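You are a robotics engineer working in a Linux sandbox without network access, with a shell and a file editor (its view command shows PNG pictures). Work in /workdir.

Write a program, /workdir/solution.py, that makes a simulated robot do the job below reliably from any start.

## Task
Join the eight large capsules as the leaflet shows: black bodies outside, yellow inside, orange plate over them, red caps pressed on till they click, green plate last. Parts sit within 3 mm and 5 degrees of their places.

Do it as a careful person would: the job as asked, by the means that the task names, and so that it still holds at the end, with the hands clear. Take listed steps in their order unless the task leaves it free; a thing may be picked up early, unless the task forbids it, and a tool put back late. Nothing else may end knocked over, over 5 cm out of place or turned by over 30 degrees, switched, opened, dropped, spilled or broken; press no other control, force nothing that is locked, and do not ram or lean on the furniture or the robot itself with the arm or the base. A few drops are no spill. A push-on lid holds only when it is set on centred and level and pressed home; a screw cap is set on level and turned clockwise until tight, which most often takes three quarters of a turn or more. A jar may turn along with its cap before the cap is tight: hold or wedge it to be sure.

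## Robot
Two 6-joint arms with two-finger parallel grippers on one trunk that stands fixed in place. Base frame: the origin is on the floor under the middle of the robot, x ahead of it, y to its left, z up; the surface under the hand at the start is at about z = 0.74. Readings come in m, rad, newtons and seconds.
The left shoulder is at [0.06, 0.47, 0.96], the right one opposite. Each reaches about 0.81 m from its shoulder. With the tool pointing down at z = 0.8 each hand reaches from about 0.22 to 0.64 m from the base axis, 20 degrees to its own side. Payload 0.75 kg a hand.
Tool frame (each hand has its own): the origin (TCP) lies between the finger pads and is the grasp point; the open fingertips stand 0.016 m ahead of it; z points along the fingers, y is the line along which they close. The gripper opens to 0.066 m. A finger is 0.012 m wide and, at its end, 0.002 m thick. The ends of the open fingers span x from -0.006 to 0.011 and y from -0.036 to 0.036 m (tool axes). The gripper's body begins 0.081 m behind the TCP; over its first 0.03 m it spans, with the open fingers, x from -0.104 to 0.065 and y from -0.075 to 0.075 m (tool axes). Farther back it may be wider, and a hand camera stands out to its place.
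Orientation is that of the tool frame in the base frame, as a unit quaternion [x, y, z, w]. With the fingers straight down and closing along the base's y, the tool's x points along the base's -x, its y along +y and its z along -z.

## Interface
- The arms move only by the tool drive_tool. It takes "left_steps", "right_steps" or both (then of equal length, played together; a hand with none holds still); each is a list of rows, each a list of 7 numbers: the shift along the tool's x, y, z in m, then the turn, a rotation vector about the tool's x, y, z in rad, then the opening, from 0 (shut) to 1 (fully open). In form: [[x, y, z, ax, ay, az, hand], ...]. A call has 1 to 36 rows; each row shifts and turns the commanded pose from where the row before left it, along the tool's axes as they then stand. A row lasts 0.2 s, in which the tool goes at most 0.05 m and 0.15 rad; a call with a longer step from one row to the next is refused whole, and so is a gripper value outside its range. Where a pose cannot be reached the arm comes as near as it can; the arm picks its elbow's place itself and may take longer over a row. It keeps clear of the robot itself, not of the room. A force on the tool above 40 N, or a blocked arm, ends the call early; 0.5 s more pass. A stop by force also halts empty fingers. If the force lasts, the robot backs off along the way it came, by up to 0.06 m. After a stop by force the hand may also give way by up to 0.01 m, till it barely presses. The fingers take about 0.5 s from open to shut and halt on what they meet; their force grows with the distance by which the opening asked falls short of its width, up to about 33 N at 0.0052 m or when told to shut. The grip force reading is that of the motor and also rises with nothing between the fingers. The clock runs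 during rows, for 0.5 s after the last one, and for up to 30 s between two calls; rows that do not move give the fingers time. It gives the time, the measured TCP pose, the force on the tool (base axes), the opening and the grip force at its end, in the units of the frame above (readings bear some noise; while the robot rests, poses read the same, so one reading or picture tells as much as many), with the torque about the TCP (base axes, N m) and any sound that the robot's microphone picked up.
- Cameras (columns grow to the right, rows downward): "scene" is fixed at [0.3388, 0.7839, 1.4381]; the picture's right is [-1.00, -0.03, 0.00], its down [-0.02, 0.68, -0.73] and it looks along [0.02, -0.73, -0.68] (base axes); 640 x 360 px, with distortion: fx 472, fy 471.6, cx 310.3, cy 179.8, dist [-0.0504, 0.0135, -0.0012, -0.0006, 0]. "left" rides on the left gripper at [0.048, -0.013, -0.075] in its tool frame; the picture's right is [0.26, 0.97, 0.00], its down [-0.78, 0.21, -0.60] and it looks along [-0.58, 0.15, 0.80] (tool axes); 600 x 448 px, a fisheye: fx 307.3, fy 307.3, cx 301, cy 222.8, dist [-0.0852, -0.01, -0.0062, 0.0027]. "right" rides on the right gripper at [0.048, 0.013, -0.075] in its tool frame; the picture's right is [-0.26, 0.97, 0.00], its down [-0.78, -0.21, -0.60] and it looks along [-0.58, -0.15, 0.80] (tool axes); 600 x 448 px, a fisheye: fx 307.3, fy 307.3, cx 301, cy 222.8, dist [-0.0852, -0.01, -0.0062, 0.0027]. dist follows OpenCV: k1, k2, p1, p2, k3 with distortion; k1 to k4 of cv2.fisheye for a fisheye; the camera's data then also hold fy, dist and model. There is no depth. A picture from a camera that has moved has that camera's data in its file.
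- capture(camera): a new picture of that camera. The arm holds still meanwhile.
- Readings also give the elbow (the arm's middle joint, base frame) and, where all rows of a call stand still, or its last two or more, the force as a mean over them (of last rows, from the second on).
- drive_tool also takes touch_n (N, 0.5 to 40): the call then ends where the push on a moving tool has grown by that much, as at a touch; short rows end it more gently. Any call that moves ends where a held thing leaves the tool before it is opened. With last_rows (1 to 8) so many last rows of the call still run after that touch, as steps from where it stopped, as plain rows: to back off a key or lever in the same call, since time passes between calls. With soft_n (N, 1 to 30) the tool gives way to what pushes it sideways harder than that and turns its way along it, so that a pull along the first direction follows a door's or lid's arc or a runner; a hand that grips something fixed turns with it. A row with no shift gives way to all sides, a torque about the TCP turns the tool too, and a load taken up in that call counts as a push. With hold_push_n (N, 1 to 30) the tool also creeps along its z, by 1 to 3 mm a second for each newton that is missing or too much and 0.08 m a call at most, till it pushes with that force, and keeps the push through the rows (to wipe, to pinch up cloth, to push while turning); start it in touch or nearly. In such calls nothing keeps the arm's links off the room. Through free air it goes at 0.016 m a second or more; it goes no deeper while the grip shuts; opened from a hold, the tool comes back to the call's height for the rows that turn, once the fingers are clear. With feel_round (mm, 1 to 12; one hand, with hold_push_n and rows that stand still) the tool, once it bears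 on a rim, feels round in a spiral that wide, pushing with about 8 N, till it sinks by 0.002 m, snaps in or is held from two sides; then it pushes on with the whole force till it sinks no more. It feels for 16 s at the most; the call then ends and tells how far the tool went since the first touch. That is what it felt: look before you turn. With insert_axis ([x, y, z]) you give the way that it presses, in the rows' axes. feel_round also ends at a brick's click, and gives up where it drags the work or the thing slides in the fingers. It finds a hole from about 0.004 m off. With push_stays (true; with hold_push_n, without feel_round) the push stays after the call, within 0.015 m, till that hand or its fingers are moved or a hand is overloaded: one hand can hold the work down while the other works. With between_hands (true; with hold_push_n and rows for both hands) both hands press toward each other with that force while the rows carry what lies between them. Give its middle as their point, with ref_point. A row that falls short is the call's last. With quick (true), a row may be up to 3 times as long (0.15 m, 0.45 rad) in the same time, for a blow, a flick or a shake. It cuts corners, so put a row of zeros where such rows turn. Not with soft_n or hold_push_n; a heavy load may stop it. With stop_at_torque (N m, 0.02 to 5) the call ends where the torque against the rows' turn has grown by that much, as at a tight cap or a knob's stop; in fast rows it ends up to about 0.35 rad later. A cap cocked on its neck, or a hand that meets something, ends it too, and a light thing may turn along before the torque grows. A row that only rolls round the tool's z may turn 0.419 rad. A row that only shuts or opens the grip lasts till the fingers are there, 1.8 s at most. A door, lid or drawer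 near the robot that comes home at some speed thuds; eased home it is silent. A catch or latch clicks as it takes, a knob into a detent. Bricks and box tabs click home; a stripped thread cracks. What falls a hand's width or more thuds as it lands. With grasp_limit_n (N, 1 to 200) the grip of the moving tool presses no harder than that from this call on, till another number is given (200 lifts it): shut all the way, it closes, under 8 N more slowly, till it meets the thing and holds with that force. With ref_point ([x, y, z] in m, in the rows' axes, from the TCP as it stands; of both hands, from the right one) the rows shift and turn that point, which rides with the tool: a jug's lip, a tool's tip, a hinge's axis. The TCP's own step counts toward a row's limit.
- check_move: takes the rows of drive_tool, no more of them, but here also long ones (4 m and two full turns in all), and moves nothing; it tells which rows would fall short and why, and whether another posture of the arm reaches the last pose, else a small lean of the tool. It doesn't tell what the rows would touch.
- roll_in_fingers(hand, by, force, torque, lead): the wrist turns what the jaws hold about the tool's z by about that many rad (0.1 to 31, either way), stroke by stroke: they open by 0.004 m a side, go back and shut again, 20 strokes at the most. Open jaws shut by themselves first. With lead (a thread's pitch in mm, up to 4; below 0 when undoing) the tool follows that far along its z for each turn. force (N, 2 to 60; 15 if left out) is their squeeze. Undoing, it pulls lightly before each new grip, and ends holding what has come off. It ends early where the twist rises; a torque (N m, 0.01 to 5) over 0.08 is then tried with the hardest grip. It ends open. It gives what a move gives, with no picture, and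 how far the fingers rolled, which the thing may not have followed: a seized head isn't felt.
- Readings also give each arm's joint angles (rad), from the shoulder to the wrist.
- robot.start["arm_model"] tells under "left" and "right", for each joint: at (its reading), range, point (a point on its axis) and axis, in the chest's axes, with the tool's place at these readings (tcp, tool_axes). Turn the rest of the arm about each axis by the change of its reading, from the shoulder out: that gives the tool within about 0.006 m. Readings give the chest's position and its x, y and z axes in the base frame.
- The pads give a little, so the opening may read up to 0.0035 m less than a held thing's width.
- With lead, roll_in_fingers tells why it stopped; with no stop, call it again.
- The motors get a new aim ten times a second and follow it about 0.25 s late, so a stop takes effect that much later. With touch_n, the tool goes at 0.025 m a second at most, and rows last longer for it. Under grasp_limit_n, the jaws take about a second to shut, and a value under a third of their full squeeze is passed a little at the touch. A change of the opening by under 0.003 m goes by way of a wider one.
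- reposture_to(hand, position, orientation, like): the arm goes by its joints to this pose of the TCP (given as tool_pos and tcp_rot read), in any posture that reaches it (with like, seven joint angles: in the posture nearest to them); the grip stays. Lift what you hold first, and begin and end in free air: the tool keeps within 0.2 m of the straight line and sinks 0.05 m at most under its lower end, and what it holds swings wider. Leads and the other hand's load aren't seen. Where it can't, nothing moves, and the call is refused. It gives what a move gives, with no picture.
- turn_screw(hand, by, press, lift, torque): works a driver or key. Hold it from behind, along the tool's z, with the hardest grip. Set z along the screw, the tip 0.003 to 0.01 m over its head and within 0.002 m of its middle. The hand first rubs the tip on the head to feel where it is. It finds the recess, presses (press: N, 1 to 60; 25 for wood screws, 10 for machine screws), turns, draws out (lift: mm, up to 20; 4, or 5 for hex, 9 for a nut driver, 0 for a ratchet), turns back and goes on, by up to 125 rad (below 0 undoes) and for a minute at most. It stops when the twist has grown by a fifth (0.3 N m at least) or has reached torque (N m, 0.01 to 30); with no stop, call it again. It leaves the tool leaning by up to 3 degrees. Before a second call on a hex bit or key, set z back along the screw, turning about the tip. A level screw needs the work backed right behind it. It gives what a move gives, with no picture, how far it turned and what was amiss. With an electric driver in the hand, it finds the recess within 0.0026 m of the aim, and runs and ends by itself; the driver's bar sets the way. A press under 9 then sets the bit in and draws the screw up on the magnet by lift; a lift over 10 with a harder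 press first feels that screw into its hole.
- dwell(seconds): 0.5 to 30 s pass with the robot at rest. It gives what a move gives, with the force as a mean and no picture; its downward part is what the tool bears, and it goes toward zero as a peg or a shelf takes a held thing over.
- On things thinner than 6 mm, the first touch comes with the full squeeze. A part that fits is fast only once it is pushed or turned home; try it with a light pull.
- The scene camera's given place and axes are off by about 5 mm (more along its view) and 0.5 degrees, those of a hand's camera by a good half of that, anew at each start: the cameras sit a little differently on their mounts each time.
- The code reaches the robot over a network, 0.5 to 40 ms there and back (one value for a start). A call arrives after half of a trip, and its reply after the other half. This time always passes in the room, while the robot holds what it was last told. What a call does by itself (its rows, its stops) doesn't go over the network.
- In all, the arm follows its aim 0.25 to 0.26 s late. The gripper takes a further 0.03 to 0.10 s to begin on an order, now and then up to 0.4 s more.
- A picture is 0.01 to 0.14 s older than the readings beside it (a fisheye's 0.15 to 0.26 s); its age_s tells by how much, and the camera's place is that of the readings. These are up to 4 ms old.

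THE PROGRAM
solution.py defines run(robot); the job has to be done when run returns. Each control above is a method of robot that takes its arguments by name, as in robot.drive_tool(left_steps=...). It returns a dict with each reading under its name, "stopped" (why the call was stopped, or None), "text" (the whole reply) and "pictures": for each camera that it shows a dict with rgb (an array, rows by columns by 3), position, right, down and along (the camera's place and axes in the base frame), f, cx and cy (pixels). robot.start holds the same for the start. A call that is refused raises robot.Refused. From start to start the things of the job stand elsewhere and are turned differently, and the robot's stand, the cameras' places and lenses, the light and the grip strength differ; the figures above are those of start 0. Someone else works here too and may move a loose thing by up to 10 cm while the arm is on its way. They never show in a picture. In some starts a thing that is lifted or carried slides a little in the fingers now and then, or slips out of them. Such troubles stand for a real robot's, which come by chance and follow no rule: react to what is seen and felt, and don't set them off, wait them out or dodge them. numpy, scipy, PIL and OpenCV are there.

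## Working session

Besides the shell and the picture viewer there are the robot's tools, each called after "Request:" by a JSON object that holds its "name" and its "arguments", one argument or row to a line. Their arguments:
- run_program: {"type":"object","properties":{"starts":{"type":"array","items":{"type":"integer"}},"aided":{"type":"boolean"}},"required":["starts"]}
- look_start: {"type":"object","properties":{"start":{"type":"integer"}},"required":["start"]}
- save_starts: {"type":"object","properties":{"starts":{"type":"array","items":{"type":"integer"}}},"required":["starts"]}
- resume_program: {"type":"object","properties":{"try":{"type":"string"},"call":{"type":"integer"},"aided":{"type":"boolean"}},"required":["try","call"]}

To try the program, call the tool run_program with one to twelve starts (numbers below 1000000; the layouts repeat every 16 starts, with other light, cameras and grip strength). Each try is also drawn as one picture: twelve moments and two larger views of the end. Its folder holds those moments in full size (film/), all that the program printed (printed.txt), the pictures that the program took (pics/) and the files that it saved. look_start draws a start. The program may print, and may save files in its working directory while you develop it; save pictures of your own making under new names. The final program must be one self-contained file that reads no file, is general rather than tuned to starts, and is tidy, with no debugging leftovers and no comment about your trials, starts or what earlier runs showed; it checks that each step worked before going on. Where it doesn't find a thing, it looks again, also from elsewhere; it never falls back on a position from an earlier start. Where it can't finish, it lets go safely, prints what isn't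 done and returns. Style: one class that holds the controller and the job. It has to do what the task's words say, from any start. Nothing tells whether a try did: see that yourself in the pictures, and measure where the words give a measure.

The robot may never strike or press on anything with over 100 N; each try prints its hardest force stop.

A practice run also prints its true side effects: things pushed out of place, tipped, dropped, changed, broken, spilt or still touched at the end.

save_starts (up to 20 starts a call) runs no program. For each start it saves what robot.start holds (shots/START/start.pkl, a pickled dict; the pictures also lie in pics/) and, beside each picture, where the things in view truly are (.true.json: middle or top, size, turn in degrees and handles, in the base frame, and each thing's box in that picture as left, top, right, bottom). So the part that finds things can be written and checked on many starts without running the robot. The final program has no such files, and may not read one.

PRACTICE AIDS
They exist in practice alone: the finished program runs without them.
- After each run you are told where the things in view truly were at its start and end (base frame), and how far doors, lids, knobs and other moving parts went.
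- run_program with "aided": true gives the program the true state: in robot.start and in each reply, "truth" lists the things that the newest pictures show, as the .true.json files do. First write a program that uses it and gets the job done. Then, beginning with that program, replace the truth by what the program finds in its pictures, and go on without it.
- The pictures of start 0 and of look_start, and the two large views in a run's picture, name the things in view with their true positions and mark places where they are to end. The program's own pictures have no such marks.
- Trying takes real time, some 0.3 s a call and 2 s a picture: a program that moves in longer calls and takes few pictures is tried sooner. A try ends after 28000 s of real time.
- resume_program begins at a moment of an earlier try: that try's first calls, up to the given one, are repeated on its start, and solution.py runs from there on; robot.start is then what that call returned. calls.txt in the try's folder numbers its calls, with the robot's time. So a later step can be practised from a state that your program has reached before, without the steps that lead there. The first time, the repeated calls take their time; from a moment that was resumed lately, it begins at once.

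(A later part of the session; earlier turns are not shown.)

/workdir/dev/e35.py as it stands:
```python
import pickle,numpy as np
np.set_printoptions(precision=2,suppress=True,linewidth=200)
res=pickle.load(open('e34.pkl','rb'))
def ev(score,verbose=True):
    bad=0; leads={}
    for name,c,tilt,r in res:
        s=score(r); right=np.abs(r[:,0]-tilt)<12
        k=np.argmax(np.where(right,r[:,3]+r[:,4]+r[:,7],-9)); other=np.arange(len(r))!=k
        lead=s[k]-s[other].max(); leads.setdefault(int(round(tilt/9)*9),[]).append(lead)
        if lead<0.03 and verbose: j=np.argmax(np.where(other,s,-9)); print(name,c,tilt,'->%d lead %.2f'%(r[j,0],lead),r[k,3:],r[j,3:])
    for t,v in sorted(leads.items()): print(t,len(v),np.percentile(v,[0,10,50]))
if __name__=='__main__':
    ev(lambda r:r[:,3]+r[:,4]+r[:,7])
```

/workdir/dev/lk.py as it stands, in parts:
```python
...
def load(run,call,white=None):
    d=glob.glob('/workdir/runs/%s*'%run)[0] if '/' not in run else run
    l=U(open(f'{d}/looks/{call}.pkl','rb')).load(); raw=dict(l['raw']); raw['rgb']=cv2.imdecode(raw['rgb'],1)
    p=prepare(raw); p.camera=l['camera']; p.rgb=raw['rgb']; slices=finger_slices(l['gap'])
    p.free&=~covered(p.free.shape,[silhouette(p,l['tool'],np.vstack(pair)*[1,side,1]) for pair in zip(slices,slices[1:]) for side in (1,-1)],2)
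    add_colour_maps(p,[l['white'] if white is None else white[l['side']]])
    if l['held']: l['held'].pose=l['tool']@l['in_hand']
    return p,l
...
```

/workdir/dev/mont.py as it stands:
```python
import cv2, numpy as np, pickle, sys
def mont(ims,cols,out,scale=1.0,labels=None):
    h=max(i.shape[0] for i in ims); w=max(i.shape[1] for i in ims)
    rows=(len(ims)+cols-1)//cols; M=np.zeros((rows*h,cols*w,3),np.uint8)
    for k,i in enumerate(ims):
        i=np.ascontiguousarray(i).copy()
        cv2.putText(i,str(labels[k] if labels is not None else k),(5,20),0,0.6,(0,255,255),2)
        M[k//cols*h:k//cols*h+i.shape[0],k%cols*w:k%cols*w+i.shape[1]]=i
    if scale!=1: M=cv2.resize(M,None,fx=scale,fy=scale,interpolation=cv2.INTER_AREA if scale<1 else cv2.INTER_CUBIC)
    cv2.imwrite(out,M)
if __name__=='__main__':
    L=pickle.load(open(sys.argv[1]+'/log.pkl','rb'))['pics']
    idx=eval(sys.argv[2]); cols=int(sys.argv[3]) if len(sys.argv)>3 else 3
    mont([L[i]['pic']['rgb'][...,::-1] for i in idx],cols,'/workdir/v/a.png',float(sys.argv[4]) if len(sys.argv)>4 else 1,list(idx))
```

```bash
cd /workdir; cat src/j_handle.py src/k_job.py
```

```text
    # ------------------------------------------------------------------------------------------ handling

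    def close_gently(self, arm, width):
        """Shuts the fingers on something of that width; a hard first touch would make it jump."""
        self.grip(arm, width + 0.004)
        self.grip(arm, 0, 6, grasp_limit_n=5)
        self.grip(arm, 0, 3, grasp_limit_n=200)

    def pick(self, thing, move):
        arm, shape, way = move.arm, thing.shape, move.way
        thing.pose = move.start
        self.use(arm)
        self.travel(arm, self.above(arm, thing.pose @ inverse(move.grip)), way.gap)
        self.confirm(arm, thing)
        if thing.kind in PLATES:
            self.line(arm, shifted(thing.pose, (0.008 + 2 * shape.half) * UP) @ inverse(move.grip))
            self.settle(arm, shifted(thing.pose, (0.008 + 2 * shape.half) * UP) @ inverse(move.grip), PAD[None], 0.001)
        self.line(arm, thing.pose @ inverse(move.grip))
        self.confirm(arm, thing)
        self.settle(arm, thing.pose @ inverse(move.grip), PAD[None], 0.001)
        self.close_gently(arm, way.width)
        self.forget(thing)
        if abs(self.reply[arm.side + "_finger_gap"] - way.width + 0.001) > 0.004:
            raise RuntimeError(f"the fingers did not take the {thing.kind} part properly")
        self.evidence.get(thing.kind, np.zeros(0)).fill(0)
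        arm.held, arm.way, arm.in_hand = thing, way, inverse(self.tool(arm)) @ thing.pose
        arm.in_hand[1, 3] = move.grip[1, 3]
        self.rise(arm)

    def check_grip(self, arm):
        """Makes sure that the fingers are as far apart as the held thing is wide."""
        thing, gap = arm.held, self.reply[arm.side + "_finger_gap"]
        if gap < arm.way.width - 0.005:
            arm.held, self.last_place = None, self.tool(arm)[:3, 3]
            raise RuntimeError(f"the {thing.kind} part is not in the {arm.side} hand")

    def measure_hold(self, arm):
        """Measures anew how the held thing sits between the fingers."""
        self.check_grip(arm)
        picture = self.look(arm)
        thing = self.carried(arm)[0]
        if thing.kind in PLATES:
            self.fit_plate(picture, thing, [0.001, 0.003, 0.003, 0.05, 0.02, 0.02])
        else:
            thing.pose = fit_held(picture, thing.kind, thing.pose)
        arm.in_hand = inverse(self.tool(arm)) @ thing.pose

    def line_up(self, arm, rim, within):
        """Holds the thing a little over a rim, on the arc along which the shoulder alone will take it down."""
        def over_rim():
            return self.tool(arm, self.swung(arm, self.joints_for(arm, rim @ inverse(arm.in_hand)), 0.006))

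        self.measure_hold(arm)
        self.line(arm, over_rim())
        self.measure_hold(arm)
        self.settle(arm, over_rim(), apply(arm.in_hand, arm.held.shape.tips), within, jacobian(arm.shoulder, arm.joints)[:3, 1])

    def lower(self, arm, place, depth, is_home):
        """Lowers the held thing to its place, and a cap a little beyond; gives the height that is left.

        It passes the rim by the shoulder alone, which cannot stray sideways. Where it sticks inside, it is pressed on.
        """
        def to_go():
            self.check_grip(arm)
            return place[:3, 3] - self.carried(arm)[0].pose[:3, 3]

        shape, free = arm.held.shape, True
        presses, lowest = list(PRESSES[:5 if shape is BODY else 3]), -0.005 * (shape is CAP and depth > 0)
        aim = left = -to_go()[2]
        while not is_home(left):
            if free and aim > lowest:
                aim = max(aim - (0.004 if aim > 0.002 else 0.0025), lowest)
                if left > depth - 0.003 > 0:
                    self.follow(arm, [self.swung(arm, arm.joints, aim - left)], learn=0, ease=False)
                else:
                    self.line(arm, shifted(place, aim * UP) @ inverse(arm.in_hand), stride=0.004, learn=0, ease=False)
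                left = -to_go()[2]
                free = left - aim < (0.005 if shape is BODY and left < depth - 0.004 else 0.007) and self.upward_force(arm) < 7
            elif left < depth - 0.004 and presses and self.upward_force(arm) < 20 and not is_home(left, 0.0045):
                self.bear_down(arm, presses.pop(0), to_go())
                free = left + to_go()[2] > 0.0015
                aim = left = -to_go()[2]
            else:
                break
        return left

    def insert(self, arm, place, depth):
        """Tries to bring the held thing home, easing off where it binds; True if it may be let go.

        A cap on a body is home when it clicks. What is well on but not home can still be mended afterwards.
        The green plate is left to slide down its pins, for in the hand it cannot centre itself on the caps.
        """
        def is_home(left, within=0.002):
            return self.clicks > clicks if shape is CAP and depth else left < max(within, slide)

        clicks, shape, slide = self.clicks, arm.held.shape, SLIDE * (arm.held.kind == "green" and depth > 0)
        self.line_up(arm, shifted(place, (depth - 0.001) * UP), 0.0005 if depth else 0.002)
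        for tries_left in (2, 1, 0):
            left = self.lower(arm, place, depth, is_home)
            if is_home(left, 0.0055) or not tries_left and left < depth / 2:
                return True
            self.line(arm, shifted(self.tool(arm), (0.004 if left < depth - 0.004 else 0.007) * UP))
            if self.clicks > clicks or left >= depth - 0.004:
                return self.clicks > clicks
        self.line(arm, shifted(place, (depth + 0.005) * UP) @ inverse(arm.in_hand))
        return False

    def put(self, arm, move):
        """Sets the held thing down at the best of the move's places and lets go."""
        self.measure_hold(arm)
        thing = arm.held
        tools, margins = move.places @ inverse(arm.in_hand), self.margins()
        costs = move.extras + np.minimum(*(self.pose_costs(arm, shifted(tools, lift * UP), margins, arm.way.release) + 500 * lift
                                           for lift in (0, 0.003)))
        if not np.isfinite(costs.min()):
            raise RuntimeError(f"the {thing.kind} part sits badly in the hand")
        place, clicks = move.places[costs.argmin()], self.clicks
        self.travel(arm, self.above(arm, place @ inverse(arm.in_hand)))
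        if not any(self.insert(arm, shifted(place, np.r_[nudge, 0]), move.depth) for nudge in NUDGES):
            raise RuntimeError(f"the {thing.kind} part does not go into its place")
        self.let_go(arm, place)
        thing.clicked = self.clicks > clicks

    def reach_for(self, tools, extras, thing, gap):
        """Brings an empty hand down to the best of these tool poses at a thing; gives the arm and the pose."""
        margins = self.margins(thing)
        costs = np.array([self.pose_costs(arm, tools, margins, gap) + extras + 0.5 * (arm.side != self.working) for arm in self.arms])
        if not np.isfinite(costs.min()):
            raise RuntimeError(f"no hand gets at the {thing.kind} part")
        arm, tool = self.arms[costs.min(1).argmin()], tools[costs.min(0).argmin()]
        self.use(arm)
        self.travel(arm, self.above(arm, tool), gap)
        self.look(arm)
        self.line(arm, tool)
        self.look(arm)
        self.settle(arm, tool, TIP[None], 0.001)
        return arm, tool

    def press_down(self, thing):
        """Presses with shut fingertips on a cap till it clicks, or on the higher end of a plate that is stuck."""
        spots = [(0, y * (thing.kind in PLATES), thing.shape.half) for y in (-0.036, 0.036)]
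        spot, clicks = max(apply(thing.pose, spots), key=lambda point: point[2]), self.clicks
        turns = hand_turn(HEADINGS[:, None], np.linspace(-0.7, -0.1, 7)).reshape(-1, 3, 3)
        arm, tool = self.reach_for(pose(spot + 0.007 * UP - turns @ (TIP - TIP_HALF), turns), 0, thing, 0)
        for depth in (0.004, 0.007, 0.009, 0.011):
            if self.clicks == clicks and self.upward_force(arm) < 7:
                self.line(arm, shifted(tool, -depth * UP), learn=0, ease=False)
        for force in PRESSES[:3 if thing.shape is CAP else 5]:
            if self.clicks == clicks and self.upward_force(arm) < 20:
                self.bear_down(arm, force, tool[:3, 3] - self.tool(arm)[:3, 3])
        self.rise(arm)
        thing.clicked |= self.clicks > clicks

    def straighten(self, body, seat):
        """Squeezes a body that leans in its hole along its lean, so that it stands up."""
        turns = hand_turn(HEADINGS[:, None], np.linspace(-0.7, 0.3, 11)).reshape(-1, 3, 3)
        askew = 1 - np.abs(turns[:, :2, 1] @ unit(body.pose[:2, 3] - seat[:2]))
        arm, _ = self.reach_for(pose(seat + 0.011 * UP - turns @ PAD, turns), 10 * askew + self.random.random(len(turns)), body,
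                                BODY.ways[0].gap)
        self.close_gently(arm, 2 * BODY.radius)
        self.grip(arm, BODY.ways[0].release, 3)
        self.rise(arm)

    def fetch(self, part):
        """Takes a part that cannot be gripped squarely at an angle, and sets it down at an easier place."""
        turns, way = hand_turn(HEADINGS[:, None], np.linspace(-1, 1, 25)).reshape(-1, 3, 3), part.shape.ways[0]
        tools = pose(part.pose[:3, 3] + 0.002 * UP - turns @ PAD, turns)
        askew = np.abs(turns[:, :, 1] @ part.pose[:3, 2])
        arm, _ = self.reach_for(tools, 6 * askew + self.random.random(len(turns)), part, way.gap + 0.006)
        self.close_gently(arm, 2 * part.shape.half)
        self.forget(part)
        arm.held, arm.way, arm.in_hand = part, way, inverse(self.tool(arm)) @ part.pose
        self.rise(arm)
        self.check_grip(arm)
        self.set_down(arm)

    def let_go(self, arm, place):
        thing = arm.held
        self.drive(arm, [arm.joints])
        self.grip(arm, max(arm.way.release, self.reply[arm.side + "_finger_gap"] + 0.007), 3)
        arm.held, thing.pose, thing.doubt = None, place, 0.9
        self.things.append(thing)
        self.rise(arm)

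    def set_aside(self, arm):
        """Puts what the hand holds down at a station."""
        stations = self.stations(arm.held)
        if not stations:
            raise RuntimeError(f"there is no free place for the {arm.held.kind} part")
        places = np.vstack([pose(spot, arm.held.shape.spins) for spot, _ in stations])
        self.put(arm, SimpleNamespace(places=places, extras=0.0, depth=stations[0][1], final=False))

    def set_down(self, arm):
        """Lets go of the held thing just as it is, low over the free spot that is easiest to reach."""
        spots = np.array([spot for spot, _ in self.free_spots(arm.held)] + [self.carried(arm)[0].pose[:3, 3]])
        tools = pose(spots, spin(2, HEADINGS)[:, None] @ arm.held.pose[:3, :3]).reshape(-1, 4, 4) @ inverse(arm.in_hand)
        tools = shifted(tools, (0.002 - clearance(widened(self.heights(), 0.002), tools, self.carried_points(arm)))[:, None] * UP)
        joints = self.joints_for(arm, tools)
        costs = 3 * tools[:, 2, 3] + 10 * np.maximum(0.1 - joint_room(joints), 0) + 0.2 * np.nan_to_num(np.abs(joints[:, 2] - 1.5))
        costs[len(spots) - 1::len(spots)] += 1
        self.travel(arm, self.above(arm, tools[costs.argmin()]))
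        self.line(arm, tools[costs.argmin()])
        self.let_go(arm, self.carried(arm)[0].pose)

    def recover(self):
        """Empties the working hand and takes it up into free air."""
        for arm in (arm for arm in self.arms if arm.side == self.working):
            if arm.held:
                self.attempt(self.check_grip, arm)
            if not arm.held and arm.opening == 0:
                self.attempt(self.grip, arm, self.reply[arm.side + "_finger_gap"] + 0.01, 3)
            any(self.attempt(self.rise, arm) for _ in range(2))
            for way_out in (self.set_aside, self.set_down, lambda arm: self.let_go(arm, self.carried(arm)[0].pose)):
                if arm.held and not self.attempt(way_out, arm):
                    self.attempt(self.rise, arm)

    # ------------------------------------------------------------------------------------------ the steps

    def is_seated(self, picture, thing, seat):
        """Whether a picture shows a thing at its seat; if it shows near by, that place is noted."""
        if thing.kind in PLATES:
            seen = self.fit_plate(picture, thing, [0.001, 0.001, 0.008, 0.04, 0.04, 0.01], pose(seat))
            ends = apply(thing.pose, thing.shape.tips + thing.shape.half * UP) - seat
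            there = np.abs(ends[:, 2]).max() < 0.0025 and np.linalg.norm(ends.mean(0)) < 0.003
        else:
            score, frame = matched(picture, thing.kind, pose(seat), pixels_for(picture, seat, 0.006))
            seen, there = score > 0.4, np.linalg.norm(frame[:3, 3] - seat) < (0.003 if thing.shape is BODY else 0.005)
            thing.pose = pose(seat) if there else frame
        thing.doubt = 0.9 if seen else 9.0
        return seen and there

    def unseated(self, steps, picture=None):
        """Those of these steps whose thing shows at its seat neither in the picture nor in further views."""
        for variety in (0, 0, 1, 1, 1)[picture is None:]:
            if steps:
                middle = np.mean([STEPS[k][1] for k in steps], 0)
                picture = picture or self.view(self.nearest_arm(middle), middle, 0.18, variety)
                steps, picture = [k for k in steps if not self.is_seated(picture, self.seated[k], STEPS[k][1])], None
        return steps

    def check_seats(self, steps, picture=None):
        """Looks at what these steps have seated; a step whose thing is not there is to do again."""
        for k in self.unseated(steps, picture):
            self.seated.pop(k).seated = False
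        if any(k not in self.seated for k in steps):
            raise RuntimeError("a part is not in its seat")

    def next_thing(self, kind, seat):
        """The loose thing to take for a seat; one that has gone missing is searched for first."""
        if self.missing(kind) > self.unfound[kind] or min((thing.tries for thing in self.loose(kind)), default=3) == 3:
            self.search_for(kind)
        if not self.loose(kind):
            raise RuntimeError(f"no loose {kind} part is in sight")
        return min(self.loose(kind), key=lambda thing: (not stands_at(thing, seat), thing.tries + np.linalg.norm(thing.pose[:3, 3] - seat)))

    def do_step(self, index):
        """Brings one thing to its seat, by as many moves as that takes."""
        kind, seat, depth = STEPS[index]
        if kind in PLATES and not self.loose(kind):
            self.search_for(kind)
        if kind in PLATES and all(abs(plate.pose[0, 3]) > 0.06 or abs(plate.pose[1, 3]) > 0.17 for plate in self.loose(kind)):
            self.check_seats([k for k in self.seated if STEPS[k][0] in COVERED[kind]])
        self.make_room()
        thing = self.next_thing(kind, seat)
        thing.tries += 1
        for _ in range(6):
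            if not (stands_at(thing, seat) and thing.doubt < 1):
                self.inspect(thing)
            stuck = not thing.clicked if thing.shape is CAP else kind in PLATES and thing.pose[2, 3] > seat[2] + 0.004
            if stands_at(thing, seat) and not stuck:
                return self.finish_step(index, thing)
            move = self.route(thing, seat, depth)
            if move is None and kind in PARTS and thing.tries > 1:
                return self.fetch(thing)
            if move is None:
                raise RuntimeError(f"there is no way to take the {kind} part")
            self.pick(thing, move)
            self.put(move.arm, move)
            if move.final:
                return self.finish_step(index, thing, self.look(move.arm))
        raise RuntimeError(f"the {kind} part gets no nearer to its seat")

    def finish_step(self, index, thing, picture=None):
        """Makes sure that a thing is in its seat; one that has stuck is pressed down, and one that leans is straightened."""
        seat = STEPS[index][1]
        self.seated[index], thing.seated = thing, True
        for mends_left in range(3, -1, -1):
            if not self.unseated([index], picture) and (thing.clicked or thing.shape is not CAP):
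                return
            mend, picture = (self.straighten, thing, seat) if thing.shape is BODY else (self.press_down, thing), None
            if not (mends_left and thing.doubt < 1 and stands_at(thing, seat) and self.attempt(*mend)):
                break
        self.seated.pop(index).seated = False
        raise RuntimeError(f"the {thing.kind} part is not in its seat")

    def make_room(self):
        """Moves the parts that would get hemmed in to stations, and has them taken first of their kind."""
        for thing in [thing for kind in PARTS for thing in self.loose(kind) if thing.brought_out < 3 and self.needed("red") > 1]:
            seats = [step[1:] for step in STEPS if step[0] == thing.kind]
            known, thing.judged_at = np.linalg.norm(thing.pose[:3, 3] - thing.judged_at) < 0.006, thing.pose[:3, 3]
            if not (known or any(stands_at(thing, seat) for seat, _ in seats)) and self.gets_hemmed_in(thing):
                thing.tries = -1
                self.inspect(thing)
                move = self.route(thing, *seats[0], straight=False)
                thing.brought_out, thing.judged_at = thing.brought_out + 1, thing.pose[:3, 3] * (move is None)
                if move:
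                    self.pick(thing, move)
                    self.put(move.arm, move)

    def attempt(self, action, *arguments):
        """Whether an action worked."""
        try:
            action(*arguments)
        except (RuntimeError, self.robot.Refused) as trouble:
            print("setback:", trouble)
            return False
        return True

    def run(self):
        if any(self.attempt(self.begin) for _ in range(3)):
            for _ in range(len(STEPS) + SPARE_ATTEMPTS):
                if self.steps_left() and not self.attempt(self.do_step, self.steps_left()[0]):
                    self.recover()
        for arm in self.arms:
            self.attempt(self.park, arm)
        left = [f"step {k + 1} ({STEPS[k][0]})" for k in self.steps_left()]
        print("not done: " + ", ".join(left) if left else "done")


def run(robot):
    CapsuleJob(robot).run()
```

```bash
cd /workdir; cat src/a_geometry.py src/d_room.py; cat dev/wrap.py; cat dev/e38.py
```

```text
"""Joins eight capsules in the plate fixture, as the leaflet shows.

All places are in the fixture's frame: its origin is on the floor under the middle of the base plate, x points
away from the robot and y along the plate. The arms' readings are some degrees off, so each hand camera keeps
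measuring its own pose from the fixture's edges, and a filter learns each arm's errors from that.
"""
import re
from types import SimpleNamespace

import cv2
import numpy as np
from scipy.spatial.transform import Rotation

# ---------------------------------------------------------------------------------------------- geometry

UP = np.array([0.0, 0.0, 1.0])


def spin(axis, angle):
    """Rotation matrices about a coordinate axis."""
    turn = np.zeros(np.shape(angle) + (3, 3))
    i, j = (axis + 1) % 3, (axis + 2) % 3
    turn[..., axis, axis] = 1
    turn[..., i, i] = turn[..., j, j] = np.cos(angle)
    turn[..., j, i] = np.sin(angle)
    turn[..., i, j] = -np.sin(angle)
    return turn


def pose(place=(0, 0, 0), turn=np.eye(3)):
    place = np.asarray(place, float)
    out = np.zeros(np.broadcast_shapes(place.shape[:-1], turn.shape[:-2]) + (4, 4))
    out[..., :3, :3], out[..., :3, 3], out[..., 3, 3] = turn, place, 1
    return out


def inverse(frame):
    back = frame[..., :3, :3].swapaxes(-1, -2)
    return pose(-(back @ frame[..., :3, 3:])[..., 0], back)


def apply(frame, points):
    """Points given in a frame, in that frame's parent."""
    points = np.asarray(points, float)
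    shift = frame[..., :3, 3] if points.ndim == 1 else frame[..., None, :3, 3]
    return (frame[..., :3, :3] @ points.T).swapaxes(-1, -min(points.ndim, 2)) + shift


def turn_of(vector):
    return Rotation.from_rotvec(vector).as_matrix()


def vector_of(turn):
    return Rotation.from_matrix(turn).as_rotvec()


def twist(step, pivot=(0, 0, 0)):
    """The motion that turns by step[3:] about the pivot and shifts by step[:3]."""
    turn = turn_of(step[3:])
    return pose(step[:3] + pivot - turn @ pivot, turn)


def difference(start, end):
    """Shift and turn from one pose to another, in their parent's axes."""
    return np.r_[end[:3, 3] - start[:3, 3], vector_of(end[:3, :3] @ start[:3, :3].T)]


def shifted(frame, shift):
    return pose(frame[..., :3, 3] + shift, frame[..., :3, :3])


def unit(vector):
    return vector / (np.linalg.norm(vector, axis=-1, keepdims=True) + 1e-12)


def hand_turn(heading, pitch):
    """Fingers down, closing level; a positive pitch tips them toward the heading and brings the camera low."""
    return spin(2, heading) @ spin(1, np.pi - pitch)


# ---------------------------------------------------------------------------------------------- the arms

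UPPER_ARM = np.array([0.05955, 0.0, 0.3])
FOREARM, WRIST_TO_TCP = 0.3, 0.1997
JOINT_LOW = np.array([-2.6, -1.7, 0.42, -2.2, 0.16, -2.9])
JOINT_HIGH = np.array([2.6, 1.24, 2.95, 2.2, 2.1, 2.9])
AIM_HIGH = np.array([3.0, 1.215, 3.05, 3.0, 2.19, 2.96])         # the motors are never aimed beyond this
STIFFNESS = np.array([43.0, 265.0, 227.0, 10.4, 37.0, 10.4])     # of the motors, N m / rad
FRICTION = np.array([4.5, 13.0, 9.0, 4.5, 5.5, 5.5]) * 1e-3      # how far each joint trails its aim, rad
LEAST_TURN = np.array([0.4, 0.6, 0.8, 1.5, 1.0, 4.0]) * 1e-3      # a joint is left alone for less than this, rad
FULL_GAP = 0.066


def chain(shoulder, joints):
    """The tool's pose, a point on each joint's axis, and the axes."""
    turns = [spin(2, joints[0])]
    for axis, angle in ((1, joints[1]), (1, joints[2] - np.pi / 2), (0, joints[3]), (1, joints[4]), (0, joints[5])):
        turns.append(turns[-1] @ spin(axis, angle))
    elbow = shoulder + turns[1] @ UPPER_ARM
    wrist = elbow + turns[2][:, 0] * FOREARM
    tool = pose(wrist + turns[5][:, 0] * WRIST_TO_TCP, turns[5] @ spin(1, np.pi / 2))
    axes = [turn[:, axis] for turn, axis in zip(turns, (2, 1, 1, 0, 1, 0))]
    return tool, np.array([shoulder, shoulder, elbow, wrist, wrist, wrist]), np.array(axes)


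def jacobian(shoulder, joints):
    tool, points, axes = chain(shoulder, joints)
    return np.c_[np.cross(axes, tool[:3, 3] - points), axes].T


def solve_joints(shoulder, tool):
    """Elbow-up joint angles for tool poses; NaN beyond the arm's length."""
    wrist = tool[..., :3, 3] - tool[..., :3, 2] * WRIST_TO_TCP - shoulder
    span, upper = np.linalg.norm(wrist, axis=-1), np.linalg.norm(UPPER_ARM)
    crank = np.arctan2(UPPER_ARM[0], UPPER_ARM[2])
    with np.errstate(invalid="ignore"):
        at_shoulder = np.arccos((upper ** 2 + span ** 2 - FOREARM ** 2) / (2 * upper * span))
        at_elbow = np.arccos((upper ** 2 + FOREARM ** 2 - span ** 2) / (2 * upper * FOREARM))
    waist = np.arctan2(wrist[..., 1], wrist[..., 0])
    lift = np.arccos(wrist[..., 2] / span) - at_shoulder - crank
    bend = np.pi - at_elbow + crank
    forearm = spin(2, waist) @ spin(1, lift + bend - np.pi / 2)
    rest = forearm.swapaxes(-1, -2) @ tool[..., :3, :3] @ spin(1, -np.pi / 2)
    return np.stack([waist, lift, bend, np.arctan2(rest[..., 1, 0], -rest[..., 2, 0]),
                     np.arccos(np.clip(rest[..., 0, 0], -1, 1)), np.arctan2(rest[..., 0, 1], rest[..., 0, 2])], -1)


def joint_room(joints):
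    """How far the joints are from the nearest limit, in rad; negative when out of reach."""
    return np.nan_to_num(np.minimum(joints - JOINT_LOW, JOINT_HIGH - joints).min(-1), nan=-1.0)


# ---------------------------------------------------------------------------------------------- room for the hand

MAP_CORNER, MAP_CELL, MAP_SHAPE = np.array([-0.6, -0.9]), 0.002, (550, 900)
TALLEST = BOARD + 2 * BODY.half                 # no loose part stands higher
HOVER = 0.05


def finger_slices(gap):
    """Points round the finger on the tool's +y side, for each of several cuts from its tip to its root."""
    sections = np.array([[15.5, -1.5, 8.8, 0, 2.6], [-15, -12.5, 15, 2, 15.5], [-40, -22, 22, 4, 30], [-55, -30, 30, 4, 44]])
    slices = []
    for z in (15.5, 12, 8, 4, 0, -5, -10, -15, -22, -30, -38, -46, -55, -68):
        back, front, inner, outer = (np.interp(-z, -sections[:, 0], column) for column in sections[:, 1:].T)
        slices.append(np.array([(x, y + gap * 500, z) for x in np.linspace(back, front, 3 if z > -12 else 5)
                                for y in np.linspace(inner, outer, 2 if z > -12 else 3)]) / 1e3)
    return slices


def hand_points(gap):
    """Points on the fingers, and round the gripper's body with some margin, in the tool frame."""
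    finger = np.vstack(finger_slices(gap))
    body = [(x, y, -74) for x in np.linspace(-42, 42, 7) for y in np.linspace(-82, 82, 13)]
    cameras = [(-55, -76), (-68, -78), (-81, -81), (-95, -84), (-110, -88), (-114, -105), (-114, -125),
               (40, -57), (52, -59), (63, -64), (70, -73), (76, -84), (76, -100)]
    body += [(x, y, z) for x, z in cameras for y in np.linspace(-38, 38, 7)]
    return np.vstack([finger, finger * [1, -1, 1], np.array(body) / 1e3])


def cells(points):
    return np.clip((points[..., :2] - MAP_CORNER) / MAP_CELL, 0, np.subtract(MAP_SHAPE, 1)).astype(int)


def height_at(heights, points):
    at = cells(np.asarray(points))
    return heights[at[..., 0], at[..., 1]]


def raise_area(heights, points, top):
    """Raises a height map to top within the convex hull of the points."""
    mask = np.zeros(MAP_SHAPE, np.uint8)
    at = (np.asarray(points)[:, 1::-1] - MAP_CORNER[::-1]) / MAP_CELL - 0.5
    cv2.fillConvexPoly(mask, cv2.convexHull(np.rint(at * 16).astype(np.int32)), 1, shift=4)
    np.maximum(heights, top, out=heights, where=mask > 0)


def raise_disc(heights, centre, radius, top):
    raise_area(heights, ring_edges([centre[:2]], 0, radius, 0), top)


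def widened(heights, margin):
    size = 2 * round(margin / MAP_CELL) + 1
    return cv2.dilate(heights, cv2.getStructuringElement(cv2.MORPH_ELLIPSE, (size, size)))


def clearance(heights, tools, points):
    """How far the lowest of the points stays above the height map, for each tool pose."""
    placed = apply(tools, points)
    return (placed[..., 2] - height_at(heights, placed)).min(-1)


def fixture_heights():
    heights = np.full(MAP_SHAPE, TABLE, np.float32)
    boxes = [(BOARD_MIDDLE, BOARD_HALF, BOARD), ((0, 0), STEEL_HALF, STEEL_TOP), ((0, 0), PLATE_HALF, BASE_TOP),
             *((rack, RACK_HALF, RACK_TOP) for rack in RACKS), *((rest, REST_HALF, REST_TOP) for rest in RESTS)]
    for middle, half, top in boxes:
        raise_area(heights, corners(middle, half - MAP_CELL / 2), top)
    for centres, radius, top in ((PEGS, 0.0055, PEG_TOP), (PINS, 0.0035, PIN_TOP)):
        for centre in centres:
            raise_disc(heights, centre, radius, top)
    return heights


def floor_levels():
    """The levels on which a loose part may rest; 0 where none can be."""
    levels = np.zeros(MAP_SHAPE, np.float32)
    for middle, half, top in (((0.02, 0), (0.27, 0.58), TABLE), (BOARD_MIDDLE, BOARD_HALF + 0.002, BOARD),
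                              ((0, 0), STEEL_HALF, STEEL_TOP), ((0, 0), PLATE_HALF, BASE_TOP),
                              *((rack, RACK_HALF, RACK_TOP) for rack in RACKS)):
        raise_area(levels, corners(middle, half), top)
    return levels


def spread_out(points, spacing, count):
    """The first few of the points that keep a spacing from each other."""
    chosen = []
    while len(points) and len(chosen) < count:
        chosen.append(points[0])
        points = points[np.linalg.norm(points - points[0], axis=1) > spacing]
    return chosen


"""Development wrapper: logging, truth comparison, checkpoints."""
import sys; sys.path.insert(0,'/workdir/dev')
from sol import *
import sol, pickle, json, os, re, time, glob, io, traceback
np.set_printoptions(suppress=True,linewidth=200,precision=1)
OS={0:(.47,.01),3:(.47,.01),6:(.47,.01),1:(.52,.11),2:(.52,-.04),4:(.52,-.04),9:(.52,-.04),5:(.57,.11),7:(.47,-.09),11:(.47,-.09),8:(.52,.06),10:(.52,.06),12:(.52,.06),13:(.52,-.09),14:(.57,.01),15:(.52,.01)}
KIND={'large charcoal capsule body':'black','large turmeric capsule body':'yellow','large red cap':'red','large middle plate':'orange','large capping plate':'green'}
LOG=open('dev.log','w',buffering=1) if re.search(r'start\d+',os.getcwd()) else sys.stdout
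class Spy:
    def __init__(s,robot,n=0): s.robot=robot; s.start=robot.start; s.n=n; s.truth=None; s.raw=None; s.t=robot.start.get('time',0); s.pic=0; s.last=robot.start
    def __getattr__(s,name):
        if name=='Refused': return s.robot.Refused
        def f(**k):
            r=getattr(s.robot,name)(**k); s.n+=1; s.t=r.get('time',s.t); s.last=r
            if name=='capture': s.raw=r['pictures'][k['camera']]; s.truth=r.get('truth'); s.pic+=1
            extra=[l for l in r['text'].split('\n') if not re.match(r'(time|left|right|chest|truth)',l)] if name!='capture' else []
            extra=[l for l in extra if l!='heard: snap' and not l.startswith('stops so far')]
            extra+=[l for l in r['text'].split('\n') if 'out of reach' in l]
            if extra: print('   #%d'%s.n,extra,file=LOG)
            return r
        return f
class P(pickle.Pickler):
    def persistent_id(s,o):
        for k,v in SHAPES.items():
            if o is v: return k
class U(pickle.Unpickler):
    def persistent_load(s,k): return SHAPES[k]
def mm(v): return '('+','.join('%.1f'%x for x in np.asarray(v)*1e3)+')'
class Dev(CapsuleJob):
    stop_after=99
    def __init__(s,robot):
        s.start_no=int(re.search(r'start(\d+)',os.getcwd()).group(1)); s.resumed=False
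        if robot.start['time']>0.5:
            for f in sorted(glob.glob(f'/workdir/runs/*_start{s.start_no}/state_*.pkl'),reverse=True):
                if abs(float(f.split('_t')[-1][:-4])-robot.start['time'])<0.06: break
            else: raise Exception('no state for time %s'%robot.start['time'])
            s.__dict__.update(U(open(f,'rb')).load()); s.robot=Spy(robot,int(f.split('state_')[-1].split('_')[0])); s.reply=robot.start; s.resumed=True
            for t in s.things:
                for k,v in dict(clicked=t.seated,brought_out=0,judged_at=np.zeros(3)).items(): t.__dict__.setdefault(k,v)
        else: super().__init__(Spy(robot))
        s.O=np.r_[OS[s.start_no%16],0]; os.makedirs('looks',exist_ok=True)
    def say(s,*a): print('%4d %5.0f'%(s.robot.n,s.robot.t),*a,file=LOG)
    def checkpoint(s):
        P(open('state_%d_t%.2f.pkl'%(s.robot.n,s.robot.t),'wb')).dump({k:v for k,v in s.__dict__.items() if k not in ('robot','reply')})
    def true(s,thing,frame=None):
        frame=thing.pose if frame is None else frame
        c=[t for t in s.robot.truth or [] if KIND.get(t['name'])==thing.kind]
        if not c: return ''
        t=min(c,key=lambda t:np.linalg.norm(t['centre']-s.O-frame[:3,3]))
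        return 'true-est%s tilt %d/%d'%(mm(t['centre']-s.O-frame[:3,3]),t['tilt'],np.degrees(tilt_of(frame)))
    def begin(s):
        if s.resumed: return
        super().begin(); s.say('base err',mm(inverse(s.base)[:3,3]-s.O),'things',' '.join('%s%s'%(t.kind[0],tuple((t.pose[:2,3]*1e3).round().astype(int).tolist())) for t in s.things))
    def look(s,arm):
        p=super().look(arm); s.last_look=None
        P(open('looks/%d.pkl'%s.robot.n,'wb')).dump(dict(raw={**s.robot.raw,'rgb':cv2.imencode('.png',s.robot.raw['rgb'])[1]},camera=p.camera,tool=s.tool(arm),side=arm.side,truth=s.robot.truth,gap=s.reply[arm.side+'_finger_gap'],O=s.O,white=np.median(arm.whites or [(5.35,.1,.03)],0),things=s.things,held=arm.held,in_hand=getattr(arm,'in_hand',None),caller=sys._getframe(1).f_code.co_name))
        f=s.fits.get('look')
        if f is not None and s.robot.n>40 and (f.score<15 or np.linalg.norm(f.step[:3])>0.003): s.say('   look sc %d sh %.2f step'%(f.score,f.share),mm(f.step[:3]))
        return p
    @property
    def fits(s): return FITS
    def do_step(s,i):
        s.checkpoint()
        if i>=s.stop_after: raise KeyboardInterrupt
        s.say('STEP',i,STEPS[i][0]); super().do_step(i)
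        if i in s.seated: s.say('  seated',s.true(s.seated[i],pose(STEPS[i][1])))
    def fetch(s,p): s.say('  FETCH'); super().fetch(p)
    def inspect(s,thing):
        super().inspect(thing); t=thing; s.say('  inspect',mm(t.pose[:3,3]),'lead %.2f'%t.lead,s.true(t))
    def route(s,*a,**k):
        m=super().route(*a,**k)
        if m is None: s.say('  no route'); return m
        tool=m.start@inverse(m.grip)
        s.say('  route',m.arm.side,'cost %.1f'%m.cost,'final' if m.final else 'via '+mm(m.places[0][:3,3]),'pitch %d'%np.degrees(np.arcsin(-tool[2,0]))); return m
    def confirm(s,arm,thing):
        before=thing.pose[:3,3].copy()
        try: super().confirm(arm,thing)
        finally: s.say('  confirm',s.score(thing),'moved',mm(thing.pose[:3,3]-before),s.true(thing))
    def score(s,thing):
        f=FITS.get('fit_plate'); return ('sc %d sh %.2f'%(f.score,f.share) if f else '') if thing.kind in PLATES else 'sc %.2f'%FITS.get('matched',0)
    def measure_hold(s,arm):
        before=arm.in_hand.copy(); super().measure_hold(arm); th=s.carried(arm)[0]; f=FITS['fit_plate' if th.kind in PLATES else 'fit_held']
        d=difference(before,arm.in_hand)
        s.say('  hold gap %.1f sc %d sh %.2f'%(s.reply[arm.side+'_finger_gap']*1e3,f.score,f.share),'chg',mm(d[:3]),np.degrees(d[3:]),s.true(th))
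    def settle(s,arm,tool,points,within,axis=UP):
        n=s.robot.n; super().settle(arm,tool,points,within,axis); s.say('  settle n',s.robot.n-n,mm((apply(s.tool(arm),points)-apply(tool,points)).mean(0)))
    def press_down(s,plate):
        s.say('  PRESS',mm(plate.pose[:3,3]),'tilt %.1f'%np.degrees(tilt_of(plate.pose))); s.trace=[]; super().press_down(plate); s.say('   pressed',plate.clicked,*s.trace)
    def lower(s,arm,place,depth,is_home):
        s.trace=[]; c=s.clicks; left=super().lower(arm,place,depth,is_home); s.say('  lower left %.1f'%(left*1e3),'click'*(s.clicks-c),' '.join(dict.fromkeys(s.trace))); return left
    def bear_down(s,arm,force,shift):
        super().bear_down(arm,force,shift); s.trace.append('P%d%s'%(force,np.round(s.reply[arm.side+'_wrist_force']).astype(int).tolist()))
    def straighten(s,body,seat):
        s.say('  STRAIGHTEN',mm(body.pose[:3,3]-seat)); super().straighten(body,seat)
    def is_seated(s,p,thing,seat):
        ok=super().is_seated(p,thing,seat)
        if not ok or thing.kind in PLATES: s.say('  is_seated',ok,s.score(thing),s.true(thing,pose(seat)))
        return ok
    def attempt(s,action,*a):
        def act(*a):
            try: action(*a)
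            except Exception as e: s.say('SETBACK',getattr(action,'__name__',''),e); raise
        return super().attempt(act,*a)
    def check_grip(s,arm):
        super().check_grip(arm)
        if sys._getframe(1).f_code.co_name=='to_go':
            f=sys._getframe(2).f_locals; s.trace.append('%s%.0f'%(mm((s.tool(arm)@arm.in_hand-f['place'])[:3,3]),s.reply[arm.side+'_wrist_force'][2]))
    def search_for(s,kind):
        s.say('SEARCH',kind); super().search_for(kind); s.say('  found',[mm(t.pose[:3,3]) for t in s.loose(kind)])
    def gets_hemmed_in(s,thing):
        h=super().gets_hemmed_in(thing)
        if h: s.say('EARLY',thing.kind,mm(thing.pose[:3,3]))
        return h
import collections
FITS=collections.defaultdict(lambda:SimpleNamespace(score=-1,share=-1,step=np.zeros(6)))
def tap(name):
    inner=getattr(sol,name)
    def f(*a,**k):
        r=inner(*a,**k); FITS['matched' if name=='matched' else sys._getframe(1).f_code.co_qualname.split('.<')[0].split('.')[-1]]=r[0] if name=='matched' else r; return r
    setattr(sol,name,f)
for name in ('fit','search','matched'): tap(name)
sol.SPARE_ATTEMPTS=9
sol.print=lambda *a: print(*a) if a[0][:4] in ("done","not ") else None
def drops(job):
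    kind,seat,depth=STEPS[17]
    if job.steps_left() not in ([],[17]): return
    th=[t for t in job.things if t.kind=='green'][0]
    for n,slide in enumerate((0.023,0.018,0.026,0.023,0.018,0.026)):
        sol.SLIDE=slide
        def trial():
            job.seated.pop(17,None); th.seated=False
            job.inspect(th); m=job.route(th,seat,depth); job.pick(th,m); job.put(m.arm,m); p=job.look(m.arm); ok=job.is_seated(p,th,seat)
            caps=[round(t['centre'][2],3) for t in job.robot.truth if KIND.get(t['name'])=='red']
            job.say('DROP',slide,ok,job.true(th,pose(seat)),caps)
        if not job.attempt(trial): job.recover()
    for arm in job.arms: job.attempt(job.park,arm)
def run(robot,stop_after=99,extra=None):
    job=Dev(robot); job.stop_after=stop_after
    try: job.run(); extra and extra(job)
    except KeyboardInterrupt: print('halted')
    except Exception: traceback.print_exc(file=LOG); raise
"""evaluate best_rest: single and joint"""
from lk import *
import sol
from multiprocessing import Pool
floor=floor_levels(); np.set_printoptions(precision=2)
def one(o):
    d,c,q,tilt,others=o; p,l=load(d,c); px=pixels_of(p,q); level=float(height_at(floor,q)); s=''
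    for c2,sl in [(None,0)]+others:
        b=best_rest(p,'red',px,level,[load(d,c2)[0]] if c2 else [])
        e=np.degrees(tilt_of(b.pose)); s+=' | %d: %s%d h%d %.2f'%(sl,'**' if abs(e-tilt)>12 else '',e,np.degrees(b.heading)%360,b.lead)
    return '%s %d %d'%(d[-11:],c,tilt)+s
with Pool(2) as P_: print('\n'.join(P_.map(one,sorted(pickle.load(open('pairs.pkl','rb')),key=lambda o:o[3]))))
```

```bash
cd /workdir/dev; cat e37.py; cat e33.py; cat lk.py; cat e36.py; python - <<'E'
import pickle
p=pickle.load(open('pairs.pkl','rb')); print(len(p))
import collections
print(collections.Counter(o[3] for o in p))
c=pickle.load(open('caps.pkl','rb')); print(len(c), c[0])
E
```

```text
"""slanted views of the same caps"""
from lk import *
data=pickle.load(open('caps.pkl','rb')); out=[]
HAND={('035_start78',535):(537,539),('035_start78',586):(588,590),('035_start78',511):(513,515),**{('035_start78',c):(565,567) for c in (557,559,561,563)}}
for k,(d,c,q,tilt,yaw) in enumerate(data):
    if tilt<20 and k%6: continue
    if 80<tilt<100 and int(d.split('/')[-1][:3])<30: continue
    p,l=load(d,c)
    if not in_view(p,q[None]+[[0,0,0],[.011,0,0],[-.011,0,0],[0,.011,0],[0,-.011,0]]).all(): continue
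    others=[]
    for c2 in calls(d):
        if c2==c or abs(c2-c)>14: continue
        l2=U(open(f'{d}/looks/{c2}.pkl','rb')).load(); s=l2['camera'][:3,3]-q
        same=c2 in HAND.get((d.split('/')[-1],c),()) or any(t['name']=='large red cap' and np.linalg.norm(np.array(t['centre'])-l2['O']-q)<0.0015 and abs(t['tilt']-tilt)<3 for t in l2['truth'] or [])
        if same and not l2['held'] and np.linalg.norm(s)<0.22 and 0.35<unit(s)[2]<0.92:
            p2,_=load(d,c2)
            if in_view(p2,q[None]+[[0,0,0],[.009,0,0],[-.009,0,0],[0,.009,0],[0,-.009,0]]).all(): others.append((c2,int(np.degrees(np.arccos(unit(s)[2])))))
    if others: out.append((d,c,q,tilt,others))
pickle.dump(out,open('pairs.pkl','wb'))
from collections import Counter
print(len(out),sorted(Counter(int(round(o[3]/9)*9) for o in out).items()))
for o in out:
    if o[3]>140 or 80<o[3]<100: print(o[0][-11:],o[1],o[3],o[4])
"""collect cap close-ups (cropped prepared pictures) with truth"""
from lk import *
out=[]; floor=floor_levels()
HAND={('035_start78',535):(153,(-176,-134)),('035_start78',586):(153,(-163.6,-4.2)),('035_start78',511):(153,(-236,-145)),**{('035_start78',c):(90,(-159.2,-138)) for c in (557,559,561,563)}}
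n=0
for d in sorted(glob.glob('/workdir/runs/02[4-9]*')+glob.glob('/workdir/runs/03[0-9]*')):
    if not os.path.isdir(d+'/looks'): continue
    for c in calls(d):
        try: l=U(open(f'{d}/looks/{c}.pkl','rb')).load()
        except Exception: continue
        if l.get('caller')!='view' or not l['truth']: continue
        eye=l['camera'][:3,3]; name=d.split('/')[-1]
        caps=[(np.array(t['centre'])-l['O'],t['tilt'],t['yaw']) for t in l['truth'] if t['name']=='large red cap']
        if (name,c) in HAND:
            tilt,xy=HAND[name,c]; q=np.r_[np.array(xy)/1e3,0]; q[2]=height_at(floor,q)+.0095; caps.append((q,tilt,0))
        for q,tilt,yaw in caps:
            s=eye-q
            if not(q[2]<0.78 and np.linalg.norm(s)<0.2 and unit(s)[2]>0.88): continue
            level=float(height_at(floor,q))
            if abs(q[2]-.01-level)>0.003: continue
            out.append((d,c,q,tilt,yaw))
pickle.dump(out,open('caps.pkl','wb'))
from collections import Counter
print(len(out),sorted(Counter(int(round(o[3]/9)*9) for o in out).items()))
tiles=[]
for d,c,q,tilt,yaw in sorted([o for o in out if o[3]>20],key=lambda o:o[3]):
    p,l=load(d,c); px=pixels_of(p,q); r=pixels_for(p,q,0.017)
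    t=cv2.resize(cv2.getRectSubPix(p.rgb,(2*r,2*r),tuple(map(float,px))),(80,80),interpolation=cv2.INTER_CUBIC); cv2.putText(t,str(tilt),(1,10),0,0.35,(0,0,255),1); tiles.append(t)
while len(tiles)%16: tiles.append(tiles[0]*0)
cv2.imwrite('/workdir/v/a.png',np.vstack([np.hstack(tiles[i:i+16]) for i in range(0,len(tiles),16)])[...,::-1])
"""lk.py RUN call,call,... [cols scale crop] : overlays of believed things on looks"""
import build,sys
from wrap import *
from mont import mont
def load(run,call,white=None):
    d=glob.glob('/workdir/runs/%s*'%run)[0] if '/' not in run else run
    l=U(open(f'{d}/looks/{call}.pkl','rb')).load(); raw=dict(l['raw']); raw['rgb']=cv2.imdecode(raw['rgb'],1)
    p=prepare(raw); p.camera=l['camera']; p.rgb=raw['rgb']; slices=finger_slices(l['gap'])
    p.free&=~covered(p.free.shape,[silhouette(p,l['tool'],np.vstack(pair)*[1,side,1]) for pair in zip(slices,slices[1:]) for side in (1,-1)],2)
    add_colour_maps(p,[l['white'] if white is None else white[l['side']]])
    if l['held']: l['held'].pose=l['tool']@l['in_hand']
    return p,l
def calls(d): return sorted(int(os.path.basename(f)[:-4]) for f in glob.glob(d+'/looks/*.pkl'))
def whites(d):
    W={'left':[],'right':[]}
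    for c in calls(d)[:14]:
        p,l=load(d,c); W[l['side']]+=board_colour(p)
    return {k:np.median(v,0) for k,v in W.items()}
def draw(p,l,scale=1,extra=(),over=True):
    im=cv2.resize(p.rgb,None,fx=scale,fy=scale,interpolation=cv2.INTER_CUBIC)
    def poly(px,c): cv2.polylines(im,[np.rint(((px+.5)*scale-.5)*16).astype(np.int32)],True,c,1,cv2.LINE_AA,4)
    if over:
        for t in l['things']+([l['held']] if l['held'] else [])+list(extra):
            if unit(apply(inverse(p.camera),t.pose[:3,3]))[2]<0.4: continue
            if t.kind in PLATES:
                for q in pixels_of(p,apply(t.pose,t.shape.edges[:,:3])): cv2.circle(im,tuple(np.rint((q+.5)*scale-.5).astype(int).tolist()),1,(0,255,255),-1)
            else: poly(silhouette(p,t.pose,t.shape.hull),(0,255,255))
    return im
if __name__=='__main__':
    cv2.imwrite('/workdir/v/a.png',np.zeros((8,8),np.uint8))
    a=sys.argv; cols=int(a[3]) if len(a)>3 else 2; sc=float(a[4]) if len(a)>4 else 1; crop=eval(a[5]) if len(a)>5 else None; ims=[]
    for c in a[2].split(','):
        p,l=load(a[1],c.strip('n')); im=draw(p,l,sc,over='n' not in c)
        if crop: x0,y0,x1,y1=(int(v*sc) for v in crop); im=im[y0:y1,x0:x1].copy()
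        cv2.putText(im,c,(4,14),0,0.5,(255,0,255),1); ims.append(im)
    while len(ims)%cols: ims.append(ims[0]*0)
    cv2.imwrite('/workdir/v/a.png',np.vstack([np.hstack(ims[i:i+cols]) for i in range(0,len(ims),cols)])[...,::-1])
from e35 import *
from scipy.optimize import minimize
from collections import Counter
cnt=Counter(int(round(t/9)*9) for _,_,t,_ in res)
def train(feat,names):
    X=[feat(r) for *_,r in res]; K=[np.argmax(np.where(np.abs(r[:,0]-t)<12,r[:,3]+r[:,4]+r[:,7],-9)) for _,_,t,r in res]; W=[1/np.sqrt(cnt[int(round(t/9)*9)]) for _,_,t,_ in res]
    def loss(w):
        w=np.r_[1,w]; return sum(wt*np.log(np.exp(12*(x@w-x[k]@w)).sum()) for x,k,wt in zip(X,K,W))+0.02*(w**2).sum()
    w=np.r_[1,minimize(loss,np.zeros(len(names)-1)).x]; print(dict(zip(names,w.round(2).tolist()))); ev(lambda r:feat(r)@w); print()
S,H,A,D,E,F=range(3,9)
train(lambda r:np.c_[r[:,S],r[:,H],r[:,A],r[:,D],r[:,0]>170],'S H A D up'.split())
train(lambda r:np.c_[r[:,S],r[:,H],r[:,A],r[:,D]*(r[:,F]>.4),r[:,0]>170,r[:,0]<1,np.abs(r[:,0]-90)<1],'S H A D4 up zero flat'.split())
train(lambda r:np.c_[r[:,S],r[:,H],r[:,A],r[:,D],r[:,E],r[:,0]>170,r[:,0]<1],'S H A D E up zero'.split())
52
Counter({0: 16, 117: 16, 153: 7, 90: 7, 180: 5, 155: 1})
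722 ('/workdir/runs/024_start10', 40, array([ 0.074, -0.02 ,  0.762]), 0, 129.0)
```

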